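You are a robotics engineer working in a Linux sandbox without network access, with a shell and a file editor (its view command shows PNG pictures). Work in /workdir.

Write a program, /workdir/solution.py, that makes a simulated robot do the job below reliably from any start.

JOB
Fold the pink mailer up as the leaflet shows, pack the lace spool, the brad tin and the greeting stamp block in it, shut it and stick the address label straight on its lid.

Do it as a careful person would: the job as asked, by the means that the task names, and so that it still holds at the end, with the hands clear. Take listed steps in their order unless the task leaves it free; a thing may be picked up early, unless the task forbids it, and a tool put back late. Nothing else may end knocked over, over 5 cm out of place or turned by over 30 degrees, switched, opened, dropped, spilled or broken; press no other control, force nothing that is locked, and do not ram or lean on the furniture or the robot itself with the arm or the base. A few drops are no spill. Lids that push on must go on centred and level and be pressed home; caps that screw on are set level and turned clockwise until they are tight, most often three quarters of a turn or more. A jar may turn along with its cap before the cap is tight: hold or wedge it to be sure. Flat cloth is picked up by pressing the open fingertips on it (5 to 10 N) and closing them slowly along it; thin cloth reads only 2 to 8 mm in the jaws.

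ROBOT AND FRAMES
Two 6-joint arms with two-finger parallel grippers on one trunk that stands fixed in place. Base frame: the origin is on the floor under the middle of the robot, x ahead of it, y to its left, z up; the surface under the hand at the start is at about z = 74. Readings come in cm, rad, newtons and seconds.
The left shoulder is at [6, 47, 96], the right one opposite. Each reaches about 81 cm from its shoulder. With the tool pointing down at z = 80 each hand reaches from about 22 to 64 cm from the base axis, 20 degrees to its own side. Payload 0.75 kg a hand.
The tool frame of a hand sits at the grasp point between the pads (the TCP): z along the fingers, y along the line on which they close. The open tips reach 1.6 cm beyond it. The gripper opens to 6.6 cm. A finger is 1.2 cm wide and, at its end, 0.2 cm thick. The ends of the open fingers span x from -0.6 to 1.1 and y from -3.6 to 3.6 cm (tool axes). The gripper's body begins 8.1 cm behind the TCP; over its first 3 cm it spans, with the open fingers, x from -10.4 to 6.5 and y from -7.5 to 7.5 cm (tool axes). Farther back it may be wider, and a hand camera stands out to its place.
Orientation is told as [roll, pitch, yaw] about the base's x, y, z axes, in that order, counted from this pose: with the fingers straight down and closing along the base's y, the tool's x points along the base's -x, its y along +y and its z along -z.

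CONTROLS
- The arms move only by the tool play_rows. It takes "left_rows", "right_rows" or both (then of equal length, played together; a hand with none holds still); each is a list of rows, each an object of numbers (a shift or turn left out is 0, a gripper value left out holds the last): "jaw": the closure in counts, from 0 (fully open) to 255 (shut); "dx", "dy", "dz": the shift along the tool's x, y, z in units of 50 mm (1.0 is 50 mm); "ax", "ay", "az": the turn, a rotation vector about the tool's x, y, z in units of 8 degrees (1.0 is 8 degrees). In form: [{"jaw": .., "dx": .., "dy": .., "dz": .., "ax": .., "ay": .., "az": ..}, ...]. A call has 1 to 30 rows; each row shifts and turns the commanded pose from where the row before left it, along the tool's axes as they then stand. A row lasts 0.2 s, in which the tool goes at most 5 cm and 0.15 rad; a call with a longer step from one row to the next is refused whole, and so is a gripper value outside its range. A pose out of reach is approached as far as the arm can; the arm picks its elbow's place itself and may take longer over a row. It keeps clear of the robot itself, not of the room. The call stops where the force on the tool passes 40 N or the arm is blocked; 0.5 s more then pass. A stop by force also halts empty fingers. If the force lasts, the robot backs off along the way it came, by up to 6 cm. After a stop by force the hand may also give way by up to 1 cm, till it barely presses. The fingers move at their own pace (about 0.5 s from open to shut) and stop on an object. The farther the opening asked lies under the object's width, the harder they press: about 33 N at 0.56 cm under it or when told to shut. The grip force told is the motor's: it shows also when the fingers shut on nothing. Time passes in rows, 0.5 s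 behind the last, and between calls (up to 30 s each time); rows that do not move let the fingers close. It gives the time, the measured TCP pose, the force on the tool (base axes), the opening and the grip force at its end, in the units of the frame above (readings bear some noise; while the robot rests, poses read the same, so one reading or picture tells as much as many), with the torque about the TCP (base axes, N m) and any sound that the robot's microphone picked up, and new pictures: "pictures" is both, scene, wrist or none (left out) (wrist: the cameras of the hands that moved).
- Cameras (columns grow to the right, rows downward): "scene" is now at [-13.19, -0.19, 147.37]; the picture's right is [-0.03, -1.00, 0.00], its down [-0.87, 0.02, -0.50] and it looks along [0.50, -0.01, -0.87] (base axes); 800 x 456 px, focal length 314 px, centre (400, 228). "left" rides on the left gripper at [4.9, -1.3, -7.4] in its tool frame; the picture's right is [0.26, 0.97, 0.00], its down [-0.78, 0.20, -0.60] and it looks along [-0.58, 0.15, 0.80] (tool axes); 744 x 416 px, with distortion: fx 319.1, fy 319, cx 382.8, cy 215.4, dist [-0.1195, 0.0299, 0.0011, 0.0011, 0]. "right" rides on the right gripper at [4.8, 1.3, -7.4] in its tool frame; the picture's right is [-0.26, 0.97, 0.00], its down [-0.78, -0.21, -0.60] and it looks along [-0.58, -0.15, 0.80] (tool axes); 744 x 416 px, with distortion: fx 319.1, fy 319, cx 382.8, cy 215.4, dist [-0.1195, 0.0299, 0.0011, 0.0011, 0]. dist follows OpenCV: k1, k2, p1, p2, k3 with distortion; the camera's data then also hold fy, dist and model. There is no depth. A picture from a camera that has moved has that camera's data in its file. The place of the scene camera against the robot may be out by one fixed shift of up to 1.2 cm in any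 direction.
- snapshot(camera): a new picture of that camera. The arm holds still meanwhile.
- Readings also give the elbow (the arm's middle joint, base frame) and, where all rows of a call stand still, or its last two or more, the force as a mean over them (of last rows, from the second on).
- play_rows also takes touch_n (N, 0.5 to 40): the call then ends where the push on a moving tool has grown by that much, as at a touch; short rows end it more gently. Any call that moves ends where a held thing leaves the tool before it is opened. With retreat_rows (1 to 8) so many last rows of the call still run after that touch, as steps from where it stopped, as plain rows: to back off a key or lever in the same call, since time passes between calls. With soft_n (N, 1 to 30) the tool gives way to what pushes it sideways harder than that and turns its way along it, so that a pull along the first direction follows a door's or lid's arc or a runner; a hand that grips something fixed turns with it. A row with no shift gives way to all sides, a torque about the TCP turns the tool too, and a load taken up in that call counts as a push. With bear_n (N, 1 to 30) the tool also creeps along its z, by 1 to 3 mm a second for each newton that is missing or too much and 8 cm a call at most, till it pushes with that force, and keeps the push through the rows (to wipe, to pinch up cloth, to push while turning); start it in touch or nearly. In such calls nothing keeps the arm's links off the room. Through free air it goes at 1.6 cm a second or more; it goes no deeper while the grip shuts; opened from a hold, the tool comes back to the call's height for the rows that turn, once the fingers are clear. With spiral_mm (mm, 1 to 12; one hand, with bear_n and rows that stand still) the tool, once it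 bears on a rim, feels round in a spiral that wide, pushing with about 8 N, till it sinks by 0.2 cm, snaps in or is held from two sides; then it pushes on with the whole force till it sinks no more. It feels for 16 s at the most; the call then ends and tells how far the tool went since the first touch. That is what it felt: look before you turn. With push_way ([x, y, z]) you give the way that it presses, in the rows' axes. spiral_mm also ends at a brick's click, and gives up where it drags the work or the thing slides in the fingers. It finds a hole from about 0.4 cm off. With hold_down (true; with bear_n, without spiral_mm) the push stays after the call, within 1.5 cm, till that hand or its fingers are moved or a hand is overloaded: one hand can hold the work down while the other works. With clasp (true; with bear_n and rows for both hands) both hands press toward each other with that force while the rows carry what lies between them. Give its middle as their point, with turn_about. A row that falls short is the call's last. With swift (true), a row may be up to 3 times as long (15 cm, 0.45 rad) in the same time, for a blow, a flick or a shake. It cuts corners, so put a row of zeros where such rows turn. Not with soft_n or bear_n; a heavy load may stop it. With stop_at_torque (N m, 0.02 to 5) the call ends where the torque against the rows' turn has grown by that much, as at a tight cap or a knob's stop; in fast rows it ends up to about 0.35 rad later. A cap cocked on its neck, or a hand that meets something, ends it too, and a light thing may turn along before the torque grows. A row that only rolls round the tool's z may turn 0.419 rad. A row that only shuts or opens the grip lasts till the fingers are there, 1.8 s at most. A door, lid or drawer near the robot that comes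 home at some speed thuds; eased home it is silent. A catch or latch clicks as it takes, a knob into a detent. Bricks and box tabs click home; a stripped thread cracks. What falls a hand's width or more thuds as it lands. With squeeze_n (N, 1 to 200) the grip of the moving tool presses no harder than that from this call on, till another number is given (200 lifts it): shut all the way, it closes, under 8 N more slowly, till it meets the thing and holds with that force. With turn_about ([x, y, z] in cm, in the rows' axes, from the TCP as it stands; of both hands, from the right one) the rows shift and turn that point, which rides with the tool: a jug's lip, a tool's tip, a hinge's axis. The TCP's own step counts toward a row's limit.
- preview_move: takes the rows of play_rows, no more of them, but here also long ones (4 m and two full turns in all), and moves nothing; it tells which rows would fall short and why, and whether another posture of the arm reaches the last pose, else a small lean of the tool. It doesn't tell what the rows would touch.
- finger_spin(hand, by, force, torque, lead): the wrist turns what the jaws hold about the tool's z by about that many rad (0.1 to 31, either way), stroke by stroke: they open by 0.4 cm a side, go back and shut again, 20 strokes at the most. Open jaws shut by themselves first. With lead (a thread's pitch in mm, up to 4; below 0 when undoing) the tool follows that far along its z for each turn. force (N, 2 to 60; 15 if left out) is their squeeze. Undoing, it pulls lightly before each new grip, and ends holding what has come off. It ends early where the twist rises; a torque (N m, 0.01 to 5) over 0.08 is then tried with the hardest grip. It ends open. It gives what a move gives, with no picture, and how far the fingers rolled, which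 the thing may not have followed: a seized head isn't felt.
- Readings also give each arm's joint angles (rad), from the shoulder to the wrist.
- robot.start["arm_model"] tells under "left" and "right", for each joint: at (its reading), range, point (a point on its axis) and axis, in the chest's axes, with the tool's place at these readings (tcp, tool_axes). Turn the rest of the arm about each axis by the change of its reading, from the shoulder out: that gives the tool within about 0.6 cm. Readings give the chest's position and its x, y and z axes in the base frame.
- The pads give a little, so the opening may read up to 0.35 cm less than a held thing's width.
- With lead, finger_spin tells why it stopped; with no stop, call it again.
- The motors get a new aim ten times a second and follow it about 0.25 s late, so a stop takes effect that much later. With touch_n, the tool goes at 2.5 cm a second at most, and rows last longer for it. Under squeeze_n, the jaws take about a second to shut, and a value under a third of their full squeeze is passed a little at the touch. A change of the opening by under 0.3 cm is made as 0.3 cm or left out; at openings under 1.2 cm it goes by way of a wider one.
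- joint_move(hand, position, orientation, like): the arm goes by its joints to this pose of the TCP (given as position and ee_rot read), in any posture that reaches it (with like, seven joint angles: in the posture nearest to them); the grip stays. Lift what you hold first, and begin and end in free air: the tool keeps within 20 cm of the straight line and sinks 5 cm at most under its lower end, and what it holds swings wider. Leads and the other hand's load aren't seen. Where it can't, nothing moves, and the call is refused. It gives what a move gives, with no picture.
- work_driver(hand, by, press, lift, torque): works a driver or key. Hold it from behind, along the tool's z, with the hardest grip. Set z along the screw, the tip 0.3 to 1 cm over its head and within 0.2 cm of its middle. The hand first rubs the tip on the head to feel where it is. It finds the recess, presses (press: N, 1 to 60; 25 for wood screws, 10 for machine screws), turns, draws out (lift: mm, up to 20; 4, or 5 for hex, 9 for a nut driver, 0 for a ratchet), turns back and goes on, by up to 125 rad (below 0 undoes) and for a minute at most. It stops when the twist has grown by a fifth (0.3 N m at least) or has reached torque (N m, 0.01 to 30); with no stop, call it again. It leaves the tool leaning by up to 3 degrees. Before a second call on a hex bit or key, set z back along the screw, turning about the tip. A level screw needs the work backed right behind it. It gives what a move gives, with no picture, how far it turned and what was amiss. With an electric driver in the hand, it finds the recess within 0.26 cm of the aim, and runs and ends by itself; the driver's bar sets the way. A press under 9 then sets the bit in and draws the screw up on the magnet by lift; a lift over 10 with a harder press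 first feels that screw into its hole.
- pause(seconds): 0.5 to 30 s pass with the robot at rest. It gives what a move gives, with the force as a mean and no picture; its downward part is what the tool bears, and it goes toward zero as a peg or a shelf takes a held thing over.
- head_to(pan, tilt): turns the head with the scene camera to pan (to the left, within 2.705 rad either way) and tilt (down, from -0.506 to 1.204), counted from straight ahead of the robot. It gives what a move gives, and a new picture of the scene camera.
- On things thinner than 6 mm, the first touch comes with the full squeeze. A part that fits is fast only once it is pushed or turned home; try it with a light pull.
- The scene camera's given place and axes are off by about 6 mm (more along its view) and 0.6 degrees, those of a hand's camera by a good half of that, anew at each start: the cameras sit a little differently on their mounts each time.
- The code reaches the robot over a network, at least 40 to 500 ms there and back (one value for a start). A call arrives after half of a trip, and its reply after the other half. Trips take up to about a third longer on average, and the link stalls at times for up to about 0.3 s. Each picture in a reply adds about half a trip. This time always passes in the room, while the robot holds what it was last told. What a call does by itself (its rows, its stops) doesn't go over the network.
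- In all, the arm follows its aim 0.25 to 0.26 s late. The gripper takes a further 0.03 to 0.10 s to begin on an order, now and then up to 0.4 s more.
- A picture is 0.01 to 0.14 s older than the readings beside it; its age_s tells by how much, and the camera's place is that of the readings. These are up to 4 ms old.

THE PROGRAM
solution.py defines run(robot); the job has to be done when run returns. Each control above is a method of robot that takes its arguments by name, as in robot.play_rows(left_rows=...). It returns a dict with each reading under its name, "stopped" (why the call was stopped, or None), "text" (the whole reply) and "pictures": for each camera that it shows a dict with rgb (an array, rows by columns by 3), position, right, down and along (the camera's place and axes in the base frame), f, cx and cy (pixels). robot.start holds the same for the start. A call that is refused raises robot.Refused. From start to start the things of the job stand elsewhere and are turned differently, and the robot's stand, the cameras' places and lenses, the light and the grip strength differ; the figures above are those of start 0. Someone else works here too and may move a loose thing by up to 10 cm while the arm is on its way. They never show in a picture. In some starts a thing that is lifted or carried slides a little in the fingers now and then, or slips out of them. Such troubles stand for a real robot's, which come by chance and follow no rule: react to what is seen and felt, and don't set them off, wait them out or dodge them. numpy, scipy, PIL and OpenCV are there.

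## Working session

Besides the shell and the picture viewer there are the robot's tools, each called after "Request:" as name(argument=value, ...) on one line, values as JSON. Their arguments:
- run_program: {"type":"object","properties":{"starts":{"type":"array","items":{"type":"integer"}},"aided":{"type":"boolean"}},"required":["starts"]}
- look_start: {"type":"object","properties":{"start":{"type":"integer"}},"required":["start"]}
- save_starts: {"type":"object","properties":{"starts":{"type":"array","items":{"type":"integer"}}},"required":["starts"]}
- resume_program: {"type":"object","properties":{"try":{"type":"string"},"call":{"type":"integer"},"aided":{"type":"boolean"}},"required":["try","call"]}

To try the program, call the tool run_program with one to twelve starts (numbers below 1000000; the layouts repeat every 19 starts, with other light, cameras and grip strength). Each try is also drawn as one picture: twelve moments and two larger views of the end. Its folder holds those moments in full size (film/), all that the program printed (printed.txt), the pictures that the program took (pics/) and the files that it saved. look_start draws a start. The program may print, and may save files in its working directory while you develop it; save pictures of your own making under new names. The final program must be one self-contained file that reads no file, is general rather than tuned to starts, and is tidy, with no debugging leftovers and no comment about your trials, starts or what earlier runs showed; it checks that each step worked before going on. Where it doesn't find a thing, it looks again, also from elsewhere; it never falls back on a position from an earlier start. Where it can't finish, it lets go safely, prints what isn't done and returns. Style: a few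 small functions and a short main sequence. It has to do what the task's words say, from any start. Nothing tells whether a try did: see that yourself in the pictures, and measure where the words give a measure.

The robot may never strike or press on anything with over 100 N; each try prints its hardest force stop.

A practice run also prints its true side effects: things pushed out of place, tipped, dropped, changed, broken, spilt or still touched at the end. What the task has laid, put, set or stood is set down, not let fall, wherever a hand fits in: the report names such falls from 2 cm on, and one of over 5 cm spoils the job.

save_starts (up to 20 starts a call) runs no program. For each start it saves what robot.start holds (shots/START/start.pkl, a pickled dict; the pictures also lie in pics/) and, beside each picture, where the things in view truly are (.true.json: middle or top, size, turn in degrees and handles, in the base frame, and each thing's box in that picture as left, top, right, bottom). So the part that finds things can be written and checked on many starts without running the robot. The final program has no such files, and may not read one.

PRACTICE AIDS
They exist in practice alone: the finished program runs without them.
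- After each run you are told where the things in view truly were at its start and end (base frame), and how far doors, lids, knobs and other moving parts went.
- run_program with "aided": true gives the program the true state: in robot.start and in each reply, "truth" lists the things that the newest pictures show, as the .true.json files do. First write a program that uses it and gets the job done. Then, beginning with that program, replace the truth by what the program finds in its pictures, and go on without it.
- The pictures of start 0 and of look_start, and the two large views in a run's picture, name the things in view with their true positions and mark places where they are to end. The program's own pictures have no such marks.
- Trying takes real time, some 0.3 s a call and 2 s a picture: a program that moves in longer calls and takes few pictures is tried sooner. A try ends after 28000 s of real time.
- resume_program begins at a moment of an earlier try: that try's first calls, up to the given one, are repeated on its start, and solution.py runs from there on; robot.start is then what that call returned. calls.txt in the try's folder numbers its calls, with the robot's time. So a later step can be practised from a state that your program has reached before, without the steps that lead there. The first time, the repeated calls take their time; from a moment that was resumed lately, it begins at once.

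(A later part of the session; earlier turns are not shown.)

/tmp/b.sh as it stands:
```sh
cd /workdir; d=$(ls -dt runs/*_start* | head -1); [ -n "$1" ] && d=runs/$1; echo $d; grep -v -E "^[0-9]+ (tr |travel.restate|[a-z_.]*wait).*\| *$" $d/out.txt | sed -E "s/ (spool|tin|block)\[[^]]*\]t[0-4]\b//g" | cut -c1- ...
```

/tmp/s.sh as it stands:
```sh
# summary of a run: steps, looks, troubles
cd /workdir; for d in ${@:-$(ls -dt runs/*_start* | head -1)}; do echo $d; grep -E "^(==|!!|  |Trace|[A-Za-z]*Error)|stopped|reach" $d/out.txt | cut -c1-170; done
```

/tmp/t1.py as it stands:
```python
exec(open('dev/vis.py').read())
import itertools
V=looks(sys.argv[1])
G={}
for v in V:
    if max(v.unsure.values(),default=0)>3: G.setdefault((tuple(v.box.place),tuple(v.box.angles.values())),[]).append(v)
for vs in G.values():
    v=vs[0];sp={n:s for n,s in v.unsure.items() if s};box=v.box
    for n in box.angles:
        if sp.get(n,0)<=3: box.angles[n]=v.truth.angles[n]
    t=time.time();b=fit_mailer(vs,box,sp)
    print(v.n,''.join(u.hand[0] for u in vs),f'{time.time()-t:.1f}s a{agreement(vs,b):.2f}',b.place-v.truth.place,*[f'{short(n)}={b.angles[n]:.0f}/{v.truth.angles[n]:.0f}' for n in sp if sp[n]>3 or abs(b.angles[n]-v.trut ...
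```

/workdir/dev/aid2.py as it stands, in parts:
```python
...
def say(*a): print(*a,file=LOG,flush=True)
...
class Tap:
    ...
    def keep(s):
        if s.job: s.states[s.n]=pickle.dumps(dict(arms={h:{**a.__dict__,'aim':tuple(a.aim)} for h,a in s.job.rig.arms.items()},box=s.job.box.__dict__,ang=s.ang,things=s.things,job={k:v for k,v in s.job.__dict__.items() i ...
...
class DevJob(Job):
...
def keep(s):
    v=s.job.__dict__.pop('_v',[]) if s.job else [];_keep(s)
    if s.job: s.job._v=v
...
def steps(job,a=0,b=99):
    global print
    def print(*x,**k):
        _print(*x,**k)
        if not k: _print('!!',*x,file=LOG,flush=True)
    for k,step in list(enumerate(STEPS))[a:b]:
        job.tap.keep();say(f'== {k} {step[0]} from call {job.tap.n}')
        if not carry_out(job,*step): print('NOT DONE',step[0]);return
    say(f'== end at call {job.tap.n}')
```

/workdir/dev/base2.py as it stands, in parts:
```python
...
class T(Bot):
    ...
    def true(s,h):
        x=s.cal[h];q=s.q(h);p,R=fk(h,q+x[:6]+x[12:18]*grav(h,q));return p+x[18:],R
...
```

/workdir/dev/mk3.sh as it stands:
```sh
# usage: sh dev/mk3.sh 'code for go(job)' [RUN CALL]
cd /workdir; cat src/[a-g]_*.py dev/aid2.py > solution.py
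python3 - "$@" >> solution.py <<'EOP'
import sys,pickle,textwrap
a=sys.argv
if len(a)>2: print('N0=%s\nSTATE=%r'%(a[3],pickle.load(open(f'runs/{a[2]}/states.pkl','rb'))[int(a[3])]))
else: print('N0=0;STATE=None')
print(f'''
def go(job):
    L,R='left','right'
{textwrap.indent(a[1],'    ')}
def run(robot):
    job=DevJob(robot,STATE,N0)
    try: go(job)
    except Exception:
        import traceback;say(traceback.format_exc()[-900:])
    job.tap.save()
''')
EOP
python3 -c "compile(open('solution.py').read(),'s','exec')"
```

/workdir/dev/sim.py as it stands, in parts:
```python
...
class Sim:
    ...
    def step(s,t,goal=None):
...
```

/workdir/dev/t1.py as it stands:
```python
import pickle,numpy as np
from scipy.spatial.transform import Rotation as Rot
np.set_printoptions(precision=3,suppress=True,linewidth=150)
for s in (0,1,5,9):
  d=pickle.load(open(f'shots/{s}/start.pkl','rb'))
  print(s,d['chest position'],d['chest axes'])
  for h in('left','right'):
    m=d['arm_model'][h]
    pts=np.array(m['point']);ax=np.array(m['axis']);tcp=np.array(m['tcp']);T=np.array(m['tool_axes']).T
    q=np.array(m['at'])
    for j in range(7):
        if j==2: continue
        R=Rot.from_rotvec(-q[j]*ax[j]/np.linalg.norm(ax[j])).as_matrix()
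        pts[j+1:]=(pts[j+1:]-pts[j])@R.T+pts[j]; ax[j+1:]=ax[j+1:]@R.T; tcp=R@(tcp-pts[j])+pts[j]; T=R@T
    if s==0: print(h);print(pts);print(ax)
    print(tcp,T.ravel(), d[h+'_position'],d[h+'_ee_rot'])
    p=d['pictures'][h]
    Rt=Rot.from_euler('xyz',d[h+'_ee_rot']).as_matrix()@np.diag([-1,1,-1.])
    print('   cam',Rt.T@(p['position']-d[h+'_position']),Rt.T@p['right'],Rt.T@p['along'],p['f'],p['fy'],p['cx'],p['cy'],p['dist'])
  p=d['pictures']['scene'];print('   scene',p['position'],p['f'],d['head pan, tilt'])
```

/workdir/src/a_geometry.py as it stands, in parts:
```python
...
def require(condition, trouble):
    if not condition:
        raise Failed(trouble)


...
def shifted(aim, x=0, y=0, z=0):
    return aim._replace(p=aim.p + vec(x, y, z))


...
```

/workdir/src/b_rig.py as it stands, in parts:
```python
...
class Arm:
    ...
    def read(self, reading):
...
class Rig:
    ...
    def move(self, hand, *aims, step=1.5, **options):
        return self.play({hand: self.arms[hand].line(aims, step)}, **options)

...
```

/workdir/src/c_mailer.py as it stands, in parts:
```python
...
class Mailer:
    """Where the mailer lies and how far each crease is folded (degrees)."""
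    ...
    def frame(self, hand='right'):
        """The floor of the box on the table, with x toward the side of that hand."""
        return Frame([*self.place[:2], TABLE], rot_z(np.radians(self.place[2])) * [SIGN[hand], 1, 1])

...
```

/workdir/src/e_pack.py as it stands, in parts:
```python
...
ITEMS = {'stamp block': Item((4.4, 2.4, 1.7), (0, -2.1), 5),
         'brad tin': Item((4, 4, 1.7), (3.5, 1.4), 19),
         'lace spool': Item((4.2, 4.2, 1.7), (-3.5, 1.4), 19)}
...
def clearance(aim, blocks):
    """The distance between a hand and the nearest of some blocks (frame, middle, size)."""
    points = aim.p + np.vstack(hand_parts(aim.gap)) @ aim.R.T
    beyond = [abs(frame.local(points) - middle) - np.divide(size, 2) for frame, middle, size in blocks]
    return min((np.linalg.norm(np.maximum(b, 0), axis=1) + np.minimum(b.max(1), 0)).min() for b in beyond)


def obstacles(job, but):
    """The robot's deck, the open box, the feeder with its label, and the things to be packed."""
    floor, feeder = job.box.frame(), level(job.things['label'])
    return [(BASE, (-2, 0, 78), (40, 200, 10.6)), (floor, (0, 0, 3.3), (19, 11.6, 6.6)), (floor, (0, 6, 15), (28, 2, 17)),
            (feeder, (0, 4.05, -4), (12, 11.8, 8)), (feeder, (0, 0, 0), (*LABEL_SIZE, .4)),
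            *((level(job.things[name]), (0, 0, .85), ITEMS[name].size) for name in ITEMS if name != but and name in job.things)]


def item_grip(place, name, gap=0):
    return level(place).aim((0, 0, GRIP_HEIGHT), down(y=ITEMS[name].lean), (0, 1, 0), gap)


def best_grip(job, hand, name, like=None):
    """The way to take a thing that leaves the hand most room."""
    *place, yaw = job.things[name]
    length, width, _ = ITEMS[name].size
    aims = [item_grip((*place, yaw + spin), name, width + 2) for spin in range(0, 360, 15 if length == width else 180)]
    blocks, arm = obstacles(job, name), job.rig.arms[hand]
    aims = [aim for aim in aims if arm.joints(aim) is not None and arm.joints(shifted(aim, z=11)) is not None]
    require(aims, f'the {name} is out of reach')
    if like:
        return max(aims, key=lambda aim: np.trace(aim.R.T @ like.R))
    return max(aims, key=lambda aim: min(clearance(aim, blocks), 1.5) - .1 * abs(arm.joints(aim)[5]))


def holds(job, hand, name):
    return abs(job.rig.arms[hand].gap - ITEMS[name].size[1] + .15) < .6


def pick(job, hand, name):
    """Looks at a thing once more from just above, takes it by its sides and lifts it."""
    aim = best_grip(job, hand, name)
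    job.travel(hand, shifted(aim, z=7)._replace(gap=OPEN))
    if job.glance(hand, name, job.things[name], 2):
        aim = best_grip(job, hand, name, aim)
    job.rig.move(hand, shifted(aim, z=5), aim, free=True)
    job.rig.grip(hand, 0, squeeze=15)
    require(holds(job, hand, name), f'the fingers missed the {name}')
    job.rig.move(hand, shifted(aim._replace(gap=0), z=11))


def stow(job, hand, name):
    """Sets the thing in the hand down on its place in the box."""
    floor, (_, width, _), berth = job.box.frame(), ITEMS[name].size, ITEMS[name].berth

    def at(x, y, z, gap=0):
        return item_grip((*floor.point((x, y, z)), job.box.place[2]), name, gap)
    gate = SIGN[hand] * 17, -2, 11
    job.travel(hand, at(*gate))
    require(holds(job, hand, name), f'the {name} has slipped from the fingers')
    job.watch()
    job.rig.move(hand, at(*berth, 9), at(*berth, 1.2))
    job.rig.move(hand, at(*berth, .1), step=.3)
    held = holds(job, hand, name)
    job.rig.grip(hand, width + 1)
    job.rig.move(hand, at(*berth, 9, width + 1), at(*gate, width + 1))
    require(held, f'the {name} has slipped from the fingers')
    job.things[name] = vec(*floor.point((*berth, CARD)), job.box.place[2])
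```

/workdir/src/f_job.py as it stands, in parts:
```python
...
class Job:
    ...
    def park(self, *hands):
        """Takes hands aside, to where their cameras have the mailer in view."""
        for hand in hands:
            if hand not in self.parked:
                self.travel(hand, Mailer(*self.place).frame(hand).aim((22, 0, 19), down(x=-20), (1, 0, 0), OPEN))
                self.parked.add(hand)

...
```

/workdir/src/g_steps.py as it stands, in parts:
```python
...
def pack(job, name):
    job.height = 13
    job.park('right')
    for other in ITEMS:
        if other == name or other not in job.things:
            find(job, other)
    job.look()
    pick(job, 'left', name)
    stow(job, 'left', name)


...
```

```bash
cd /workdir && python3 - <<'E'
p='dev/aid2.py';s=open(p).read()
s=s.replace("        say(f'== {k} {step[0]} from call {job.tap.n}')","        job.tap.keep();say(f'== {k} {step[0]} from call {job.tap.n}')")
open(p,'w').write(s)
p='src/g_steps.py';s=open(p).read()
s=s.replace("""    job.height = 13
    for other in ITEMS:""","""    job.height = 13
    job.park('right')
    for other in ITEMS:""")
open(p,'w').write(s)
E
sh dev/mk3.sh "job.box.angles.update({n:90 for n in job.box.angles if 'ear' in n}); steps(job,10)" 075_start0 283
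```

```text
(no output)
```

Request:
resume_program(try="075_start0", call=283, aided=true)

```text
start 0: the program ran to its end; ended at 820 s after 57 calls; force stops 4, the hardest at 60 N; side effects: none; picture: runs/077_start0/film.png
truly, at the start (base frame, cm): pink mailer middle [31.5, -7.0, 74.1], turned -54.0 degrees; lace spool middle [28.0, 34.5, 75.3], turned 88.0 degrees; pink mailer inside top [31.9, -6.8, 74.3], turned -54.0 degrees; brad tin middle [27.6, 25.1, 75.3], turned -92.0 degrees; greeting stamp block middle [32.8, 29.6, 75.3], turned -92.0 degrees; address label middle [39.6, 29.4, 82.0], turned -92.0 degrees; pink mailer back wall middle [38.6, -1.8, 74.1], turned to -0.0 degrees (shut 90.0, open 0.0); pink mailer left back ear middle [31.7, 7.4, 74.1], turned to 0.0 degrees (shut 90.0, open 0.0); pink mailer lid middle [45.6, 3.3, 74.1], turned to -0.0 degrees (shut 90.0, open 0.0); pink mailer left outer wall middle [24.1, 3.0, 74.1], turned to -0.0 degrees (shut 90.0, open 0.0); pink mailer right back ear middle [45.3, -11.1, 74.1], turned to 0.0 degrees (shut 90.0, open 0.0); pink mailer front wall middle [24.5, -12.2, 74.1], turned to 0.0 degrees (shut 90.0, open 0.0); pink mailer left lid wing middle [39.4, 11.8, 74.1], turned to 0.0 degrees (shut 90.0, open 0.0); pink mailer right outer wall middle [39.0, -17.1, 74.1], turned to -0.0 degrees (shut 90.0, open 0.0); pink mailer left wall top middle [22.1, 5.8, 74.1], turned to 0.0 degrees (shut 90.0, open 0.0); pink mailer right lid wing middle [51.9, -5.1, 74.1], turned to 0.0 degrees (shut 90.0, open 0.0)
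truly, at the end (base frame, cm): pink mailer middle [39.0, 0.0, 74.1], turned -90.0 degrees; lace spool middle [28.0, 34.5, 75.3], turned 88.0 degrees; pink mailer inside top [39.4, 0.0, 74.3], turned -90.0 degrees; brad tin middle [27.7, 25.1, 75.3], turned -92.0 degrees; greeting stamp block middle [32.9, 29.8, 75.3], turned -92.0 degrees; address label middle [39.7, 29.4, 82.0], turned -92.0 degrees; pink mailer right lid wing middle [44.8, -10.5, 86.0], turned to 0.1 degrees (shut 90.0, open 0.0); pink mailer left lid wing middle [44.7, 10.6, 86.0], turned to 0.1 degrees (shut 90.0, open 0.0); label feeder middle [43.7, 29.2, 78.2], turned -92.0 degrees; pink mailer right wall top middle [39.0, -9.0, 80.5], turned to 87.4 degrees (shut 90.0, open 0.0); pink mailer left wall top middle [38.9, 9.0, 80.4], turned to 90.8 degrees (shut 90.0, open 0.0); pink mailer right outer wall middle [39.1, -9.4, 77.3], turned to 89.6 degrees (shut 90.0, open 0.0); pink mailer left outer wall middle [38.9, 9.4, 77.3], turned to 89.6 degrees (shut 90.0, open 0.0); brown project board middle [37.6, 29.5, 74.2], turned -92.0 degrees; pink mailer right inner wall middle [39.0, -8.6, 77.4], turned to 91.9 degrees (shut 90.0, open 0.0); pink mailer left inner wall middle [38.9, 8.6, 77.3], turned to 88.6 degrees (shut 90.0, open 0.0)
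truly, parts that move: pink mailer back wall turns from 90 (shut) to 0 (open) degrees: -0 at the start, -0 to -0 on the way, -0 at the end; pink mailer left back ear turns from 90 (shut) to 0 (open) degrees: 0 at the start, 0 to 0 on the way, 0 at the end; pink mailer lid turns from 90 (shut) to 0 (open) degrees: -0 at the start, -0 to -0 on the way, -0 at the end; pink mailer left outer wall turns from 90 (shut) to 0 (open) degrees: -0 at the start, -0 to 89.6 on the way, 89.6 at the end; pink mailer right back ear turns from 90 (shut) to 0 (open) degrees: 0 at the start, 0 to 89.5 on the way, 89.5 at the end; pink mailer front wall turns from 90 (shut) to 0 (open) degrees: 0 at the start, 0 to 0 on the way, 0 at the end; pink mailer left lid wing turns from 90 (shut) to 0 (open) degrees: 0 at the start, 0 to 0.1 on the way, 0.1 at the end; pink mailer right outer wall turns from 90 (shut) to 0 (open) degrees: -0 at the start, -0 to 89.6 on the way, 89.6 at the end
packing the stamp block: the fingers missed the stamp block
packing the stamp block: the fingers missed the stamp block
packing the stamp block: the fingers missed the stamp block
packing the stamp block: the fingers missed the stamp block
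NOT DONE packing the stamp block
```

```bash
cd /workdir && sh /tmp/s.sh | uniq -f3 | head -120
```

```text
runs/077_start0
== 10 packing the stamp block from call 283
  286 glance stamp block [0 -0.1 0 180.5]
  288 glance brad tin [0 0.1 0 92]
  290 glance lace spool [-0.1 0 0 -88]
  291 look r a0.90 [0 -0.1 0.1] 
  293 glance stamp block [0 -0.1 0 179]
294 pack.pick l [29.7 -6.1 2.4] e[0 0.1 1.5] F[0 0 5] w4.4 |  stopped in row 6 (left hand): the force on the tool passed its limit at 48 N (th
!! packing the stamp block: the fingers missed the stamp block
  303 glance stamp block [0 0 0 180.5]
  304 look r a0.88 [0 -0.1 0.1] 
  306 glance stamp block [0.1 -0.1 0 180.5]
307 pack.pick l [29.6 -5.7 2.5] e[-0.1 0.2 1.5] F[0 0 6] w4.4 |  stopped in row 6 (left hand): the force on the tool passed its limit at 60 N (th
!! packing the stamp block: the fingers missed the stamp block
  316 glance stamp block [0 -0.1 0 180.5]
  317 look r a0.90 [0 -0.1 0.1] 
  319 glance stamp block [0.1 0 0 183]
320 pack.pick l [29.6 -5.9 2.4] e[-0.1 0.1 1.5] F[0 0 6] w4.4 |  stopped in row 6 (left hand): the force on the tool passed its limit at 48 N (th
!! packing the stamp block: the fingers missed the stamp block
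  329 glance stamp block [0 -0.1 0 181]
  330 look r a0.89 [0 -0.1 0.1] 
  332 glance stamp block [0 0 0 183.5]
333 pack.pick l [29.9 -6.1 2.4] e[-0.1 0 1.5] F[0 -1 5] w4.4 |  stopped in row 6 (left hand): the force on the tool passed its limit at 48 N (th
!! packing the stamp block: the fingers missed the stamp block
!! NOT DONE packing the stamp block
```

```bash
cd /workdir && python3 - <<'E'
exec(open('dev/vis.py').read())
st=pickle.loads(pickle.load(open('runs/077_start0/states.pkl','rb'))[293])
class J: pass
job=J();job.__dict__.update(st['job']);job.box=Mailer(0,0,0);job.box.__dict__=st['box']
print(job.things)
name='stamp block';*place,yaw=job.things[name]
for spin in (0,180):
    a=item_grip((*place,yaw+spin),name,4.4);print(spin,a.R[:,0],a.R[:,2],[round(clearance(a,[b]),2) for b in obstacles(job,name)])
import json
for x in json.load(open('shots/0/pics/000_scene.true.json')):
    if isinstance(x,dict) and ('feeder' in x['name'] or 'label' in x['name']): print(x)
E
ls runs/077_start0/film | head -20; grep -n "pick" runs/060_start0/out.txt | head -5 | cut -c1-160
```

```text
{'label': array([ 39.66,  29.18,  82.  , 267.5 ]), 'stamp block': array([32.77, 29.51, 74.5 , 88.5 ]), 'brad tin': array([27.61, 25.15, 74.5 ,  0.  ]), 'lace spool': array([27.89, 34.47, 74.5 ,  0.  ])}
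0 [-1.    0.03  0.09] [-0.09  0.   -1.  ] [np.float64(9.2), np.float64(13.09), np.float64(10.62), np.float64(1.82), np.float64(-0.06), np.float64(2.38), np.float64(2.16)]
180 [ 1.   -0.03  0.09] [ 0.09 -0.   -1.  ] [np.float64(3.83), np.float64(13.3), np.float64(12.47), np.float64(1.81), np.float64(0.87), np.float64(2.03), np.float64(1.82)]
00_715s.png
01_715s.png
02_756s.png
03_756s.png
04_756s.png
05_756s.png
06_797s.png
07_797s.png
08_797s.png
09_797s.png
10_820s.png
11_820s.png
15:186 pick.grip l [29.6 -5.4 0.7] e[-0.2 -0.1 -0.2] F[-1 0 6] w4.3/16 |  
16:187 go.pick l [29.7 -5.2 12.1] e[-0.1 0.1 0.2] F[0 1 -3] w4.3/16 |  block[33.2 29.4 86 -92]t1 
24:196 pick.grip l [25.5 -10.5 0.7] e[0.2 -0.1 -0.2] F[1 1 8] w3.9/16 |  tin[27.4 25.1 74.4 -91]t0 
25:197 go.pick l [25.1 -10.4 12.1] e[-0.2 0 0.2] F[-1 0 -4] w3.8/15 |  tin[27.6 24.6 85.9 -91]t1 
34:207 pick.grip l [35 -9.1 0.7] e[0 0.2 -0.2] F[-2 2 7] w4.1/13 |  spool[27.8 34.6 74.4 88]t0 
```

View /workdir/runs/077_start0/film.png

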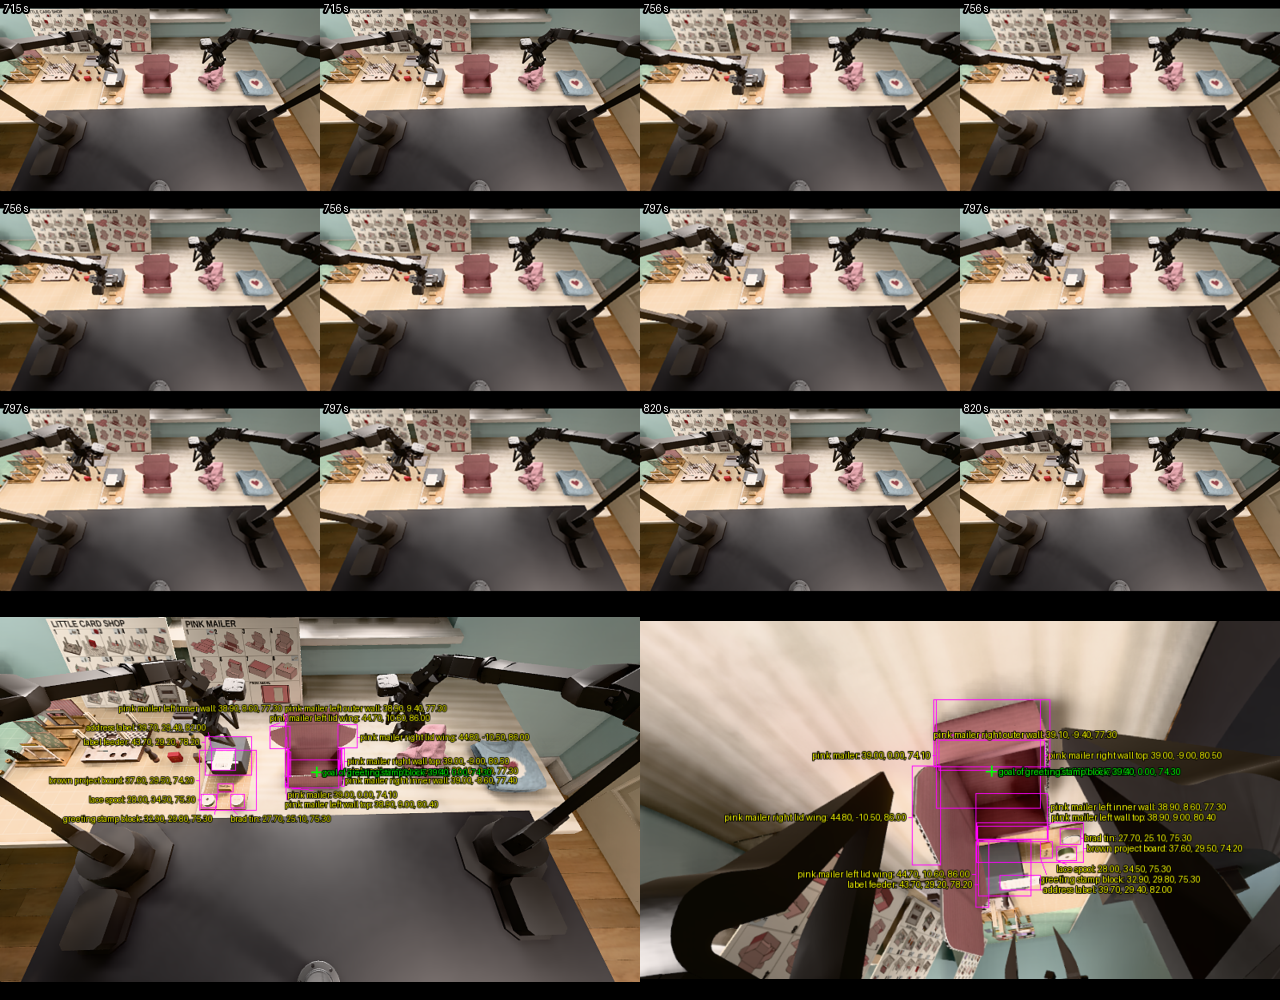

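```bash
cd /workdir && python3 - <<'E'
p='src/e_pack.py';s=open(p).read()
s=s.replace('''    length, width, _ = ITEMS[name].size
    aims = [item_grip((*place, yaw + spin), name, width + 2) for spin in range(0, 360, 15 if length == width else 180)]''','''    width, depth, _ = ITEMS[name].size
    aims = [item_grip((*place, yaw + spin), name, width + 2) for spin in range(0, 360, 15 if depth == width else 180)]''')
s=s.replace("ITEMS[name].size[1] + .15","ITEMS[name].size[0] + .1")
s=s.replace("floor, (_, width, _), berth = job.box.frame(), ITEMS[name].size, ITEMS[name].berth","floor, width, berth = job.box.frame(), ITEMS[name].size[0], ITEMS[name].berth")
s=s.replace('''    job.rig.move(hand, shifted(aim, z=5), aim, free=True)
''','''    job.rig.move(hand, shifted(aim, z=3), free=True)
    require(job.rig.move(hand, aim, step=.5, touch_n=25), f'the fingers do not get round the {name}')
''')
open(p,'w').write(s)
E
sh dev/mk3.sh "job.box.angles.update({n:90 for n in job.box.angles if 'ear' in n}); steps(job,10)" 075_start0 283
```

```text
(no output)
```

Request:
resume_program(try="075_start0", call=283, aided=true)

```text
start 0: the program ran to its end; ended at 1118 s after 166 calls; force stops 0; side effects: none; picture: runs/078_start0/film.png
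truly, at the start (base frame, cm): pink mailer middle [31.5, -7.0, 74.1], turned -54.0 degrees; lace spool middle [28.0, 34.5, 75.3], turned 88.0 degrees; pink mailer inside top [31.9, -6.8, 74.3], turned -54.0 degrees; brad tin middle [27.6, 25.1, 75.3], turned -92.0 degrees; greeting stamp block middle [32.8, 29.6, 75.3], turned -92.0 degrees; address label middle [39.6, 29.4, 82.0], turned -92.0 degrees; pink mailer back wall middle [38.6, -1.8, 74.1], turned to -0.0 degrees (shut 90.0, open 0.0); pink mailer left back ear middle [31.7, 7.4, 74.1], turned to 0.0 degrees (shut 90.0, open 0.0); pink mailer lid middle [45.6, 3.3, 74.1], turned to -0.0 degrees (shut 90.0, open 0.0); pink mailer left outer wall middle [24.1, 3.0, 74.1], turned to -0.0 degrees (shut 90.0, open 0.0); pink mailer right back ear middle [45.3, -11.1, 74.1], turned to 0.0 degrees (shut 90.0, open 0.0); pink mailer front wall middle [24.5, -12.2, 74.1], turned to 0.0 degrees (shut 90.0, open 0.0); pink mailer left lid wing middle [39.4, 11.8, 74.1], turned to 0.0 degrees (shut 90.0, open 0.0); pink mailer right outer wall middle [39.0, -17.1, 74.1], turned to -0.0 degrees (shut 90.0, open 0.0); pink mailer left wall top middle [22.1, 5.8, 74.1], turned to 0.0 degrees (shut 90.0, open 0.0); pink mailer right lid wing middle [51.9, -5.1, 74.1], turned to 0.0 degrees (shut 90.0, open 0.0)
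truly, at the end (base frame, cm): address label middle [36.7, -1.7, 80.4], turned -90.0 degrees; label feeder middle [43.8, 29.2, 78.2], turned -92.0 degrees; pink mailer right wall top middle [36.5, -9.1, 80.5], turned to 87.4 degrees (shut 90.0, open 0.0); pink mailer left wall top middle [36.8, 8.9, 80.4], turned to 90.6 degrees (shut 90.0, open 0.0); pink mailer right outer wall middle [36.5, -9.5, 77.3], turned to 89.6 degrees (shut 90.0, open 0.0); brown project board middle [37.7, 29.4, 74.2], turned -92.0 degrees; pink mailer right inner wall middle [36.5, -8.8, 77.4], turned to 91.9 degrees (shut 90.0, open 0.0); pink mailer left outer wall middle [36.8, 9.2, 77.3], turned to 89.6 degrees (shut 90.0, open 0.0); pink mailer right lid wing middle [36.6, -7.8, 77.9], turned to 102.8 degrees (shut 90.0, open 0.0); pink mailer left inner wall middle [36.8, 8.5, 77.3], turned to 88.7 degrees (shut 90.0, open 0.0); pink mailer left lid wing middle [36.9, 7.6, 78.0], turned to 102.9 degrees (shut 90.0, open 0.0); pink t-shirt middle [45.8, -40.4, 77.3], its own corners (two of the hem, then the upper outer ends) [[43.4, -43.3, 74.1], [44.4, -37.4, 74.1], [42.8, -31.5, 74.1], [50.4, -45.0, 74.1]], the middle of its top edge [47.2, -37.7, 80.0], 19% lying open; pink mailer lid middle [36.7, -0.1, 80.2], turned to 91.5 degrees (shut 90.0, open 0.0); brick chimney middle [45.5, 41.5, 75.7], turned -82.0 degrees; pink mailer back wall middle [42.3, -0.2, 77.3], turned to 90.9 degrees (shut 90.0, open 0.0); pink mailer front wall middle [31.0, 0.0, 77.3], turned to 89.3 degrees (shut 90.0, open 0.0)
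truly, parts that move: pink mailer back wall turns from 90 (shut) to 0 (open) degrees: -0 at the start, -0 to 91.2 on the way, 90.9 at the end; pink mailer left back ear turns from 90 (shut) to 0 (open) degrees: 0 at the start, 0 to 89.5 on the way, 89.5 at the end; pink mailer lid turns from 90 (shut) to 0 (open) degrees: -0 at the start, -1.4 to 91.5 on the way, 91.5 at the end; pink mailer left outer wall turns from 90 (shut) to 0 (open) degrees: -0 at the start, -0 to 89.6 on the way, 89.6 at the end; pink mailer right back ear turns from 90 (shut) to 0 (open) degrees: 0 at the start, 0 to 89.5 on the way, 89.5 at the end; pink mailer front wall turns from 90 (shut) to 0 (open) degrees: 0 at the start, 0 to 90.6 on the way, 89.3 at the end; pink mailer left lid wing turns from 90 (shut) to 0 (open) degrees: 0 at the start, 0 to 172 on the way, 102.9 at the end; pink mailer right outer wall turns from 90 (shut) to 0 (open) degrees: -0 at the start, -0 to 89.6 on the way, 89.6 at the end
```

```bash
cd /workdir && sh /tmp/s.sh | uniq -f3 | head -120
```

```text
runs/078_start0
== 10 packing the stamp block from call 283
  286 glance stamp block [0 -0.1 0 180.5]
  288 glance brad tin [0 0.1 0 92]
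  290 glance lace spool [-0.1 0 0 -88]
  291 look r a0.90 [0 -0.1 0.1] 
  293 glance stamp block [0 -0.1 0 179]
  299 look r a0.90 [0 -0.1 0] 
== 11 packing the brad tin from call 303
  305 glance brad tin [0 0 0 92]
  306 look r a0.89 [0 -0.1 0.1] 
  308 glance brad tin [0 0.1 0 92]
  314 look r a0.92 [0 -0.1 0.1] 
== 12 packing the lace spool from call 318
  320 glance lace spool [-0.1 -0.1 0 -88]
  321 look r a0.89 [0 -0.2 -0.4] 
  323 glance lace spool [0 0 0 -88]
  330 look r a0.90 [0 -0.1 -0.4] 
== 13 the tuck flap from call 334
  337 look lr a0.85 [0 0 -0.2] 
  339 look r a0.89 [0 -0.1 -0.4] 
  343 look r a0.92 [-0.1 -0.1 -0.2] 
  354 look r a0.92 [-0.1 -0.1 0.3] tf=58/55
== 14 the right wing from call 354
  355 look r a0.88 [-0.1 -0.1 0.3] 
  368 look lr a0.87 [0 -0.1 0.4] rlw=106/103
== 15 the left wing from call 368
  370 look lr a0.87 [0 -0.1 0.4] 
  372 look l a0.86 [0 0 0.9] 
  376 look l a0.92 [0.1 0 1.8] 
  389 look lr a0.86 [-0.1 -0.1 0.3] llw=104/103
== 16 shutting the lid from call 389
  391 look lr a0.85 [-0.1 -0.1 0.4] 
  393 look l a0.87 [-0.1 0.1 0.8] 
396 shut_lid.close_lid r [1.5 -1.3 8.8] e[-0.5 0.3 1.4] F[1 -1 0] w4.6 | l=63 tf=106 box[40.4 0 -87 0] spool[41.2 3.3 74.2 -166]t0 tin[41.8 -3.7 74.2 165]t0 block[37.5 -0
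  405 look lr a0.96 [-0.2 -0.1 0.1] bw=89/91 l=89/91 tf=72/88 rlw=111/103
== 17 the label from call 405
  409 glance label [0 -0.2 0 359.5]
  410 look r a0.95 [-0.2 -0.2 0.4] bw=90/91 rlw=111/103
  418 look r a0.85 [-0.2 -0.2 0.4] bw=90/91 rlw=111/103
  note None
  429 look l a0.94 [-0.1 0 -0.7] bw=90/91 rlw=111/103
  448 look lr a0.95 [-0.2 0 -0.1] bw=89/91
  note [-0.38  0.1   3.5 ]
== end at call 449
```

```bash
cd /workdir; sh /tmp/b.sh 078_start0 500 | grep -v "look\|glance" | sed -n '24,200p' | cut -c1-150
```

```text
324 pack.pick l [34.9 -10.5 3.7] e[0 0 -0.2] F[1 0 2] w6.2 |  
325 pack.pick l [34.9 -10.5 0.9] e[0.1 0 -0.1] F[1 -3 13] w6.1 |  
326 pick.grip l [34.7 -10.8 0.9] e[-0.1 -0.3 -0.1] F[2 -4 18] w4.1/14 |  
327 pack.pick l [35 -10.2 12.3] e[0.2 0.3 0.4] F[0 0 -3] w4.0/14 |  
328 tr l [22.6 -2.3 12.9] e[0 0.3 0.1] F[3 -2 0] w4.0/15 |  spool[36.2 22.2 86.6 -120]t14 
329 tr l [17 -1.9 11.5] e[0 0.1 0.1] F[-1 0 2] w4.0/14 |  
331 pack.stow l [3.5 1.6 1.9] e[0 0.2 0.2] F[1 0 2] w4.0/15 |  
332 pack.stow l [3.6 1.6 0.7] e[0.1 0.2 0.1] F[4 -2 2] w4.0/14 |  
333 stow.grip l [3.5 1.7 0.6] e[0 0.3 0.1] F[4 -4 3] w5.2 |  
334 pack.stow l [16.9 -1.9 11.7] e[0 0.1 0.3] F[-4 2 -2] w5.2 |  
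== 13 the tuck flap from call 334
341 hold_front.grip l [3.8 -5.8 4.3] e[-0.1 -0.2 -0.2] F[1 0 3] w0.2 |  
342 fold_tuck_flap.hold_front l [3.8 -5.8 4.3] e[-0.8 0.4 1.3] F[1 -1 18] w0.2 |  
346 fold_tuck_flap.twist_tuck r [5.4 5.7 20.6] e[-0.2 0 0.2] F[2 -1 2] w4.0 |  
347 twist_tuck.grip r [5.4 5.8 20.7] e[-0.2 0 0.2] F[3 -3 2] w0.2 |  
348 fold_tuck_flap.twist_tuck r [5.4 2.6 16.5] e[-0.2 -0.3 0] F[4 -6 2] w0.2 | rlw=-10 tf=107 
350 fold_tuck_flap.twist_tuck r [5.4 3.2 19.3] e[-0.2 -0.1 0.1] F[-1 0 0] w0.2 | rlw=-1 tf=55 
351 let_go.grip r [5.4 3.3 19.6] e[-0.2 0 0.4] F[-2 1 -4] w3.0 |  
352 twist_tuck.let_go r [14.4 3.3 19.4] e[-0.2 0 0.2] F[-1 5 -3] w3.0 |  
== 14 the right wing from call 354
357 fold_wing.pinch_wing r [4.7 4.3 11.4] e[0.3 0.4 0.1] F[5 -3 2] w2.6 | rlw=148 
358 fold_wing.pinch_wing r [4.2 5.2 11.3] e[0.2 0.3 0.1] F[4 -5 2] w1.0 | rlw=170 
359 fold_wing.pinch_wing r [4.2 5.5 11.3] e[0 -0.1 0.2] F[7 -6 2] w0.8/21 | rlw=172 
360 pinch_wing.wait |  box[39 0 -88 0] 
361 fold_wing.pinch_wing r [9.7 4.9 11.5] e[-0.2 -0.1 0.3] F[-2 5 -3] w6.6 | rlw=103 
362 fold_wing.let_go r [14.9 4.9 14.6] e[-0.1 0 0.3] F[-2 6 -3] w6.6 |  
363 let_go.grip l [3.9 -5.7 4.4] e[-0.9 0.4 1.4] F[0 1 1] w3.0 |  
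364 fold_wing.let_go l [8.4 -6 7.8] e[-0.1 0 0.1] F[-3 3 -3] w3.0 |  box[38.9 0.2 -89 0] 
== 15 the left wing from call 368
374 hold_front.grip r [3.7 -5.9 4.3] e[-0.2 -0.2 -0.2] F[1 -1 4] w0.2 |  
375 fold_wing.hold_front r [3.7 -5.9 4.3] e[-0.9 0.4 1.3] F[-1 -1 16] w0.2 |  
378 fold_wing.pinch_wing l [4.7 4.3 11.3] e[0.2 0.4 0.1] F[5 -4 2] w2.6 | llw=149 
379 fold_wing.pinch_wing l [4.2 5.1 11.2] e[0.1 0.3 0] F[2 -4 3] w1.2 | llw=168 
380 fold_wing.pinch_wing l [4.1 5.4 11.2] e[0 -0.1 0.1] F[5 -6 4] w0.8/33 | llw=172 
382 fold_wing.pinch_wing l [9.8 4.8 11.3] e[-0.1 0 0.2] F[-3 4 -3] w6.6 | llw=103 
383 fold_wing.let_go l [15.1 4.9 14.5] e[0.1 0.1 0.2] F[-2 4 -3] w6.6 |  
384 let_go.grip r [3.8 -5.9 4.3] e[-0.8 0.4 1.3] F[0 -1 0] w3.0 |  
385 fold_wing.let_go r [8.2 -6.2 8] e[-0.1 0.1 0.3] F[-4 3 -3] w3.0 |  
== 16 shutting the lid from call 389
395 shut_lid.close_lid r [1 3.6 15.4] e[-0.4 -0.2 1] F[7 -7 9] w4.1 | l=13 tf=115 box[38.9 0.1 -89 6] spool[40.4 3.4 74.6 -167]t6 tin[41.1 -3.5 74.6 1
396 shut_lid.close_lid r [1.5 -1.3 8.8] e[-0.5 0.3 1.4] F[1 -1 0] w4.6 | l=63 tf=106 box[40.4 0 -87 0] stopped in row 29 (right hand): the held thing 
397 shut_lid.close_lid l [21.8 0.7 18.9] e[-0.2 0.4 -0.1] F[3 -5 -1] w6.6 r [1.3 -1.6 7.7] e[-0.8 0.1 0.9] F[3 0 3] w4.3 | l=72 fw=89 tf=102 box[40.7 
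398 shut_lid.close_lid r [1 -5.2 6.4] e[-1.1 0.5 2.2] F[0 -1 16] w6.6 | bw=91 l=91 tf=88 box[36.7 -0.2 -91 0] 
400 shut_lid.close_lid r [0.6 -4.9 11.4] e[-0.4 0.1 0.7] F[-2 0 -4] w6.5 |  
== 17 the label from call 405
413 stick_label.take_label l [29.2 0.5 8.2] e[-0.5 0.6 0.1] F[2 -1 3] w3.0 |  
414 stick_label.take_label l [29 0.7 9.5] e[-0.7 0.8 0.6] F[0 0 -3] w0.0 |  label[40.2 29.3 83.2 -92]t10 
415 take_label.grip l [29 0.8 9.5] e[-0.7 0.8 0.6] F[-2 0 -4] w0.0 |  
416 stick_label.take_label l [29.3 -0.5 16.7] e[-0.4 0.6 0.7] F[0 0 -4] w0.0 |  label[38.2 29.7 88.8 -92]t44 
417 tr l [-2.4 -0.9 13.8] e[-0.4 0.1 0.3] F[-1 -1 2] w0.0 |  label[37.6 -2 85.8 -89]t46 
  note None
421 stick_label.lay_label l [-2.2 -2.3 7.8] e[-0.2 0.3 0.4] F[-1 0 2] w0.0 |  label[37 -1.8 81.7 -90]t6 
422 lay_label.press_label r [1.9 2.8 6.8] e[-0.5 0.3 1.4] F[-2 1 13] w0.0 |  
423 lay_label.grip l [-2.2 -2.4 7.5] e[-0.2 0.2 0.1] F[3 -1 2] w1.0 |  label[36.7 -1.8 81.2 -90]t14 
424 stick_label.lay_label l [-2.2 -5.3 8.2] e[-0.2 0.3 0.3] F[-6 2 -2] w1.0 |  label[36.7 -1.8 80.9 -90]t10 
425 stick_label.lay_label l [-2.3 -5.3 15.9] e[-0.3 0.3 0.5] F[-1 1 -3] w1.0 |  
426 lay_label.unpin r [3.8 3.5 12.5] e[-0.2 -0.1 0.3] F[-5 6 -2] w0.0 |  label[36.6 -1.8 80.4 -90]t2 
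430 rub_label.press_label r [1.8 0.4 6.7] e[-0.6 0.2 1.3] F[0 0 14] w0.0 |  
431 stick_label.rub_label r [1.7 0.5 8.4] e[-0.3 0 0.4] F[-1 0 -3] w0.0 |  
432 rub_label.press_label r [1.9 -2.7 6.6] e[-0.5 0.2 1.1] F[2 -1 12] w0.0 |  
433 stick_label.rub_label r [1.7 -2.7 8.3] e[-0.3 0 0.4] F[0 0 -3] w0.0 |  
434 rub_label.press_label r [3.9 -3.2 6.6] e[-0.5 0.2 1] F[1 -2 13] w0.0 |  
435 stick_label.rub_label r [3.8 -3.1 8.4] e[-0.2 0.1 0.4] F[0 -1 -3] w0.0 |  
436 rub_label.press_label r [-0.1 -3.2 6.6] e[-0.6 0.3 1.1] F[-2 1 11] w0.0 |  
437 stick_label.rub_label r [-0.3 -3.2 8.2] e[-0.2 0 0.3] F[-1 2 -4] w0.0 |  
438 rub_label.press_label r [-0.1 0 6.7] e[-0.6 0.2 1.3] F[1 1 12] w0.0 |  
439 stick_label.rub_label r [-0.1 0.1 8.2] e[-0.1 0.1 0.3] F[-1 1 -4] w0.0 |  
440 rub_label.press_label r [3.9 -0.1 6.7] e[-0.6 0.2 1.2] F[1 -2 12] w0.0 |  
441 stick_label.rub_label r [3.8 0 8.3] e[-0.2 0 0.3] F[-1 0 -3] w0.0 |  
442 rub_label.press_label r [3.9 3.3 6.8] e[-0.6 0.3 1.4] F[4 -2 14] w0.0 |  
443 stick_label.rub_label r [3.9 3.3 8.2] e[-0.1 0.1 0.3] F[0 0 -3] w0.0 |  
444 rub_label.press_label r [-0.1 3.1 6.8] e[-0.6 0.2 1.5] F[0 2 15] w0.0 |  
445 stick_label.rub_label r [-0.1 3.2 8.1] e[-0.1 0 0.2] F[0 1 -3] w0.0 |  
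  note [-0.38  0.1   3.5 ]
== end at call 449
```

```bash
cd /workdir && cat > /tmp/c.sh <<'E'
# compact summary: troubles, stops, big estimation errors, end state
cd /workdir; for d in "$@"; do echo "#### $d"; python3 - $d <<'P'
import sys,re,os
d=sys.argv[1];step='';lines=open(d+'/out.txt').read().split('\n');notes=[]
for l in lines:
    if l.startswith('=='): step=l.split()[1]; last=l
    elif l.startswith('!!') or 'Error' in l or l.startswith('  File'): print(f'[{step}@{n}]',l[:140])
    elif l.startswith('  note'): notes.append(l[7:])
    elif l[:1].isdigit():
        n=l.split()[0]
        if ('stopped' in l and 'held thing' not in l) or 'reach' in l: print(f'[{step}]',re.sub(r'stopped in row|the force on the tool passed its limit at','',l)[:170])
    elif ' look ' in l:
        m=re.search(r'a(\d\.\d+) \[([^\]]*)\]',l);e=[abs(float(x)) for x in m[2].split()]
        bad=[x for x in re.findall(r'(\w+)=(-?\d+)/(-?\d+)',l) if abs(int(x[1])-int(x[2]))>(2 if x[0]=='bw' else 20)]
        if float(m[1])<.7 or (e[0]<20 and (max(e[:2])>.5 or e[2]>2 or bad)):
            key=(step,tuple(b[0] for b in bad))
            if key!=globals().get('lk'): print(f'[{step}]',l[:120])
            lk=key
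print(last,notes)
P
done
E
sh dev/mk3.sh 'steps(job)'
```

```text
(no output)
```

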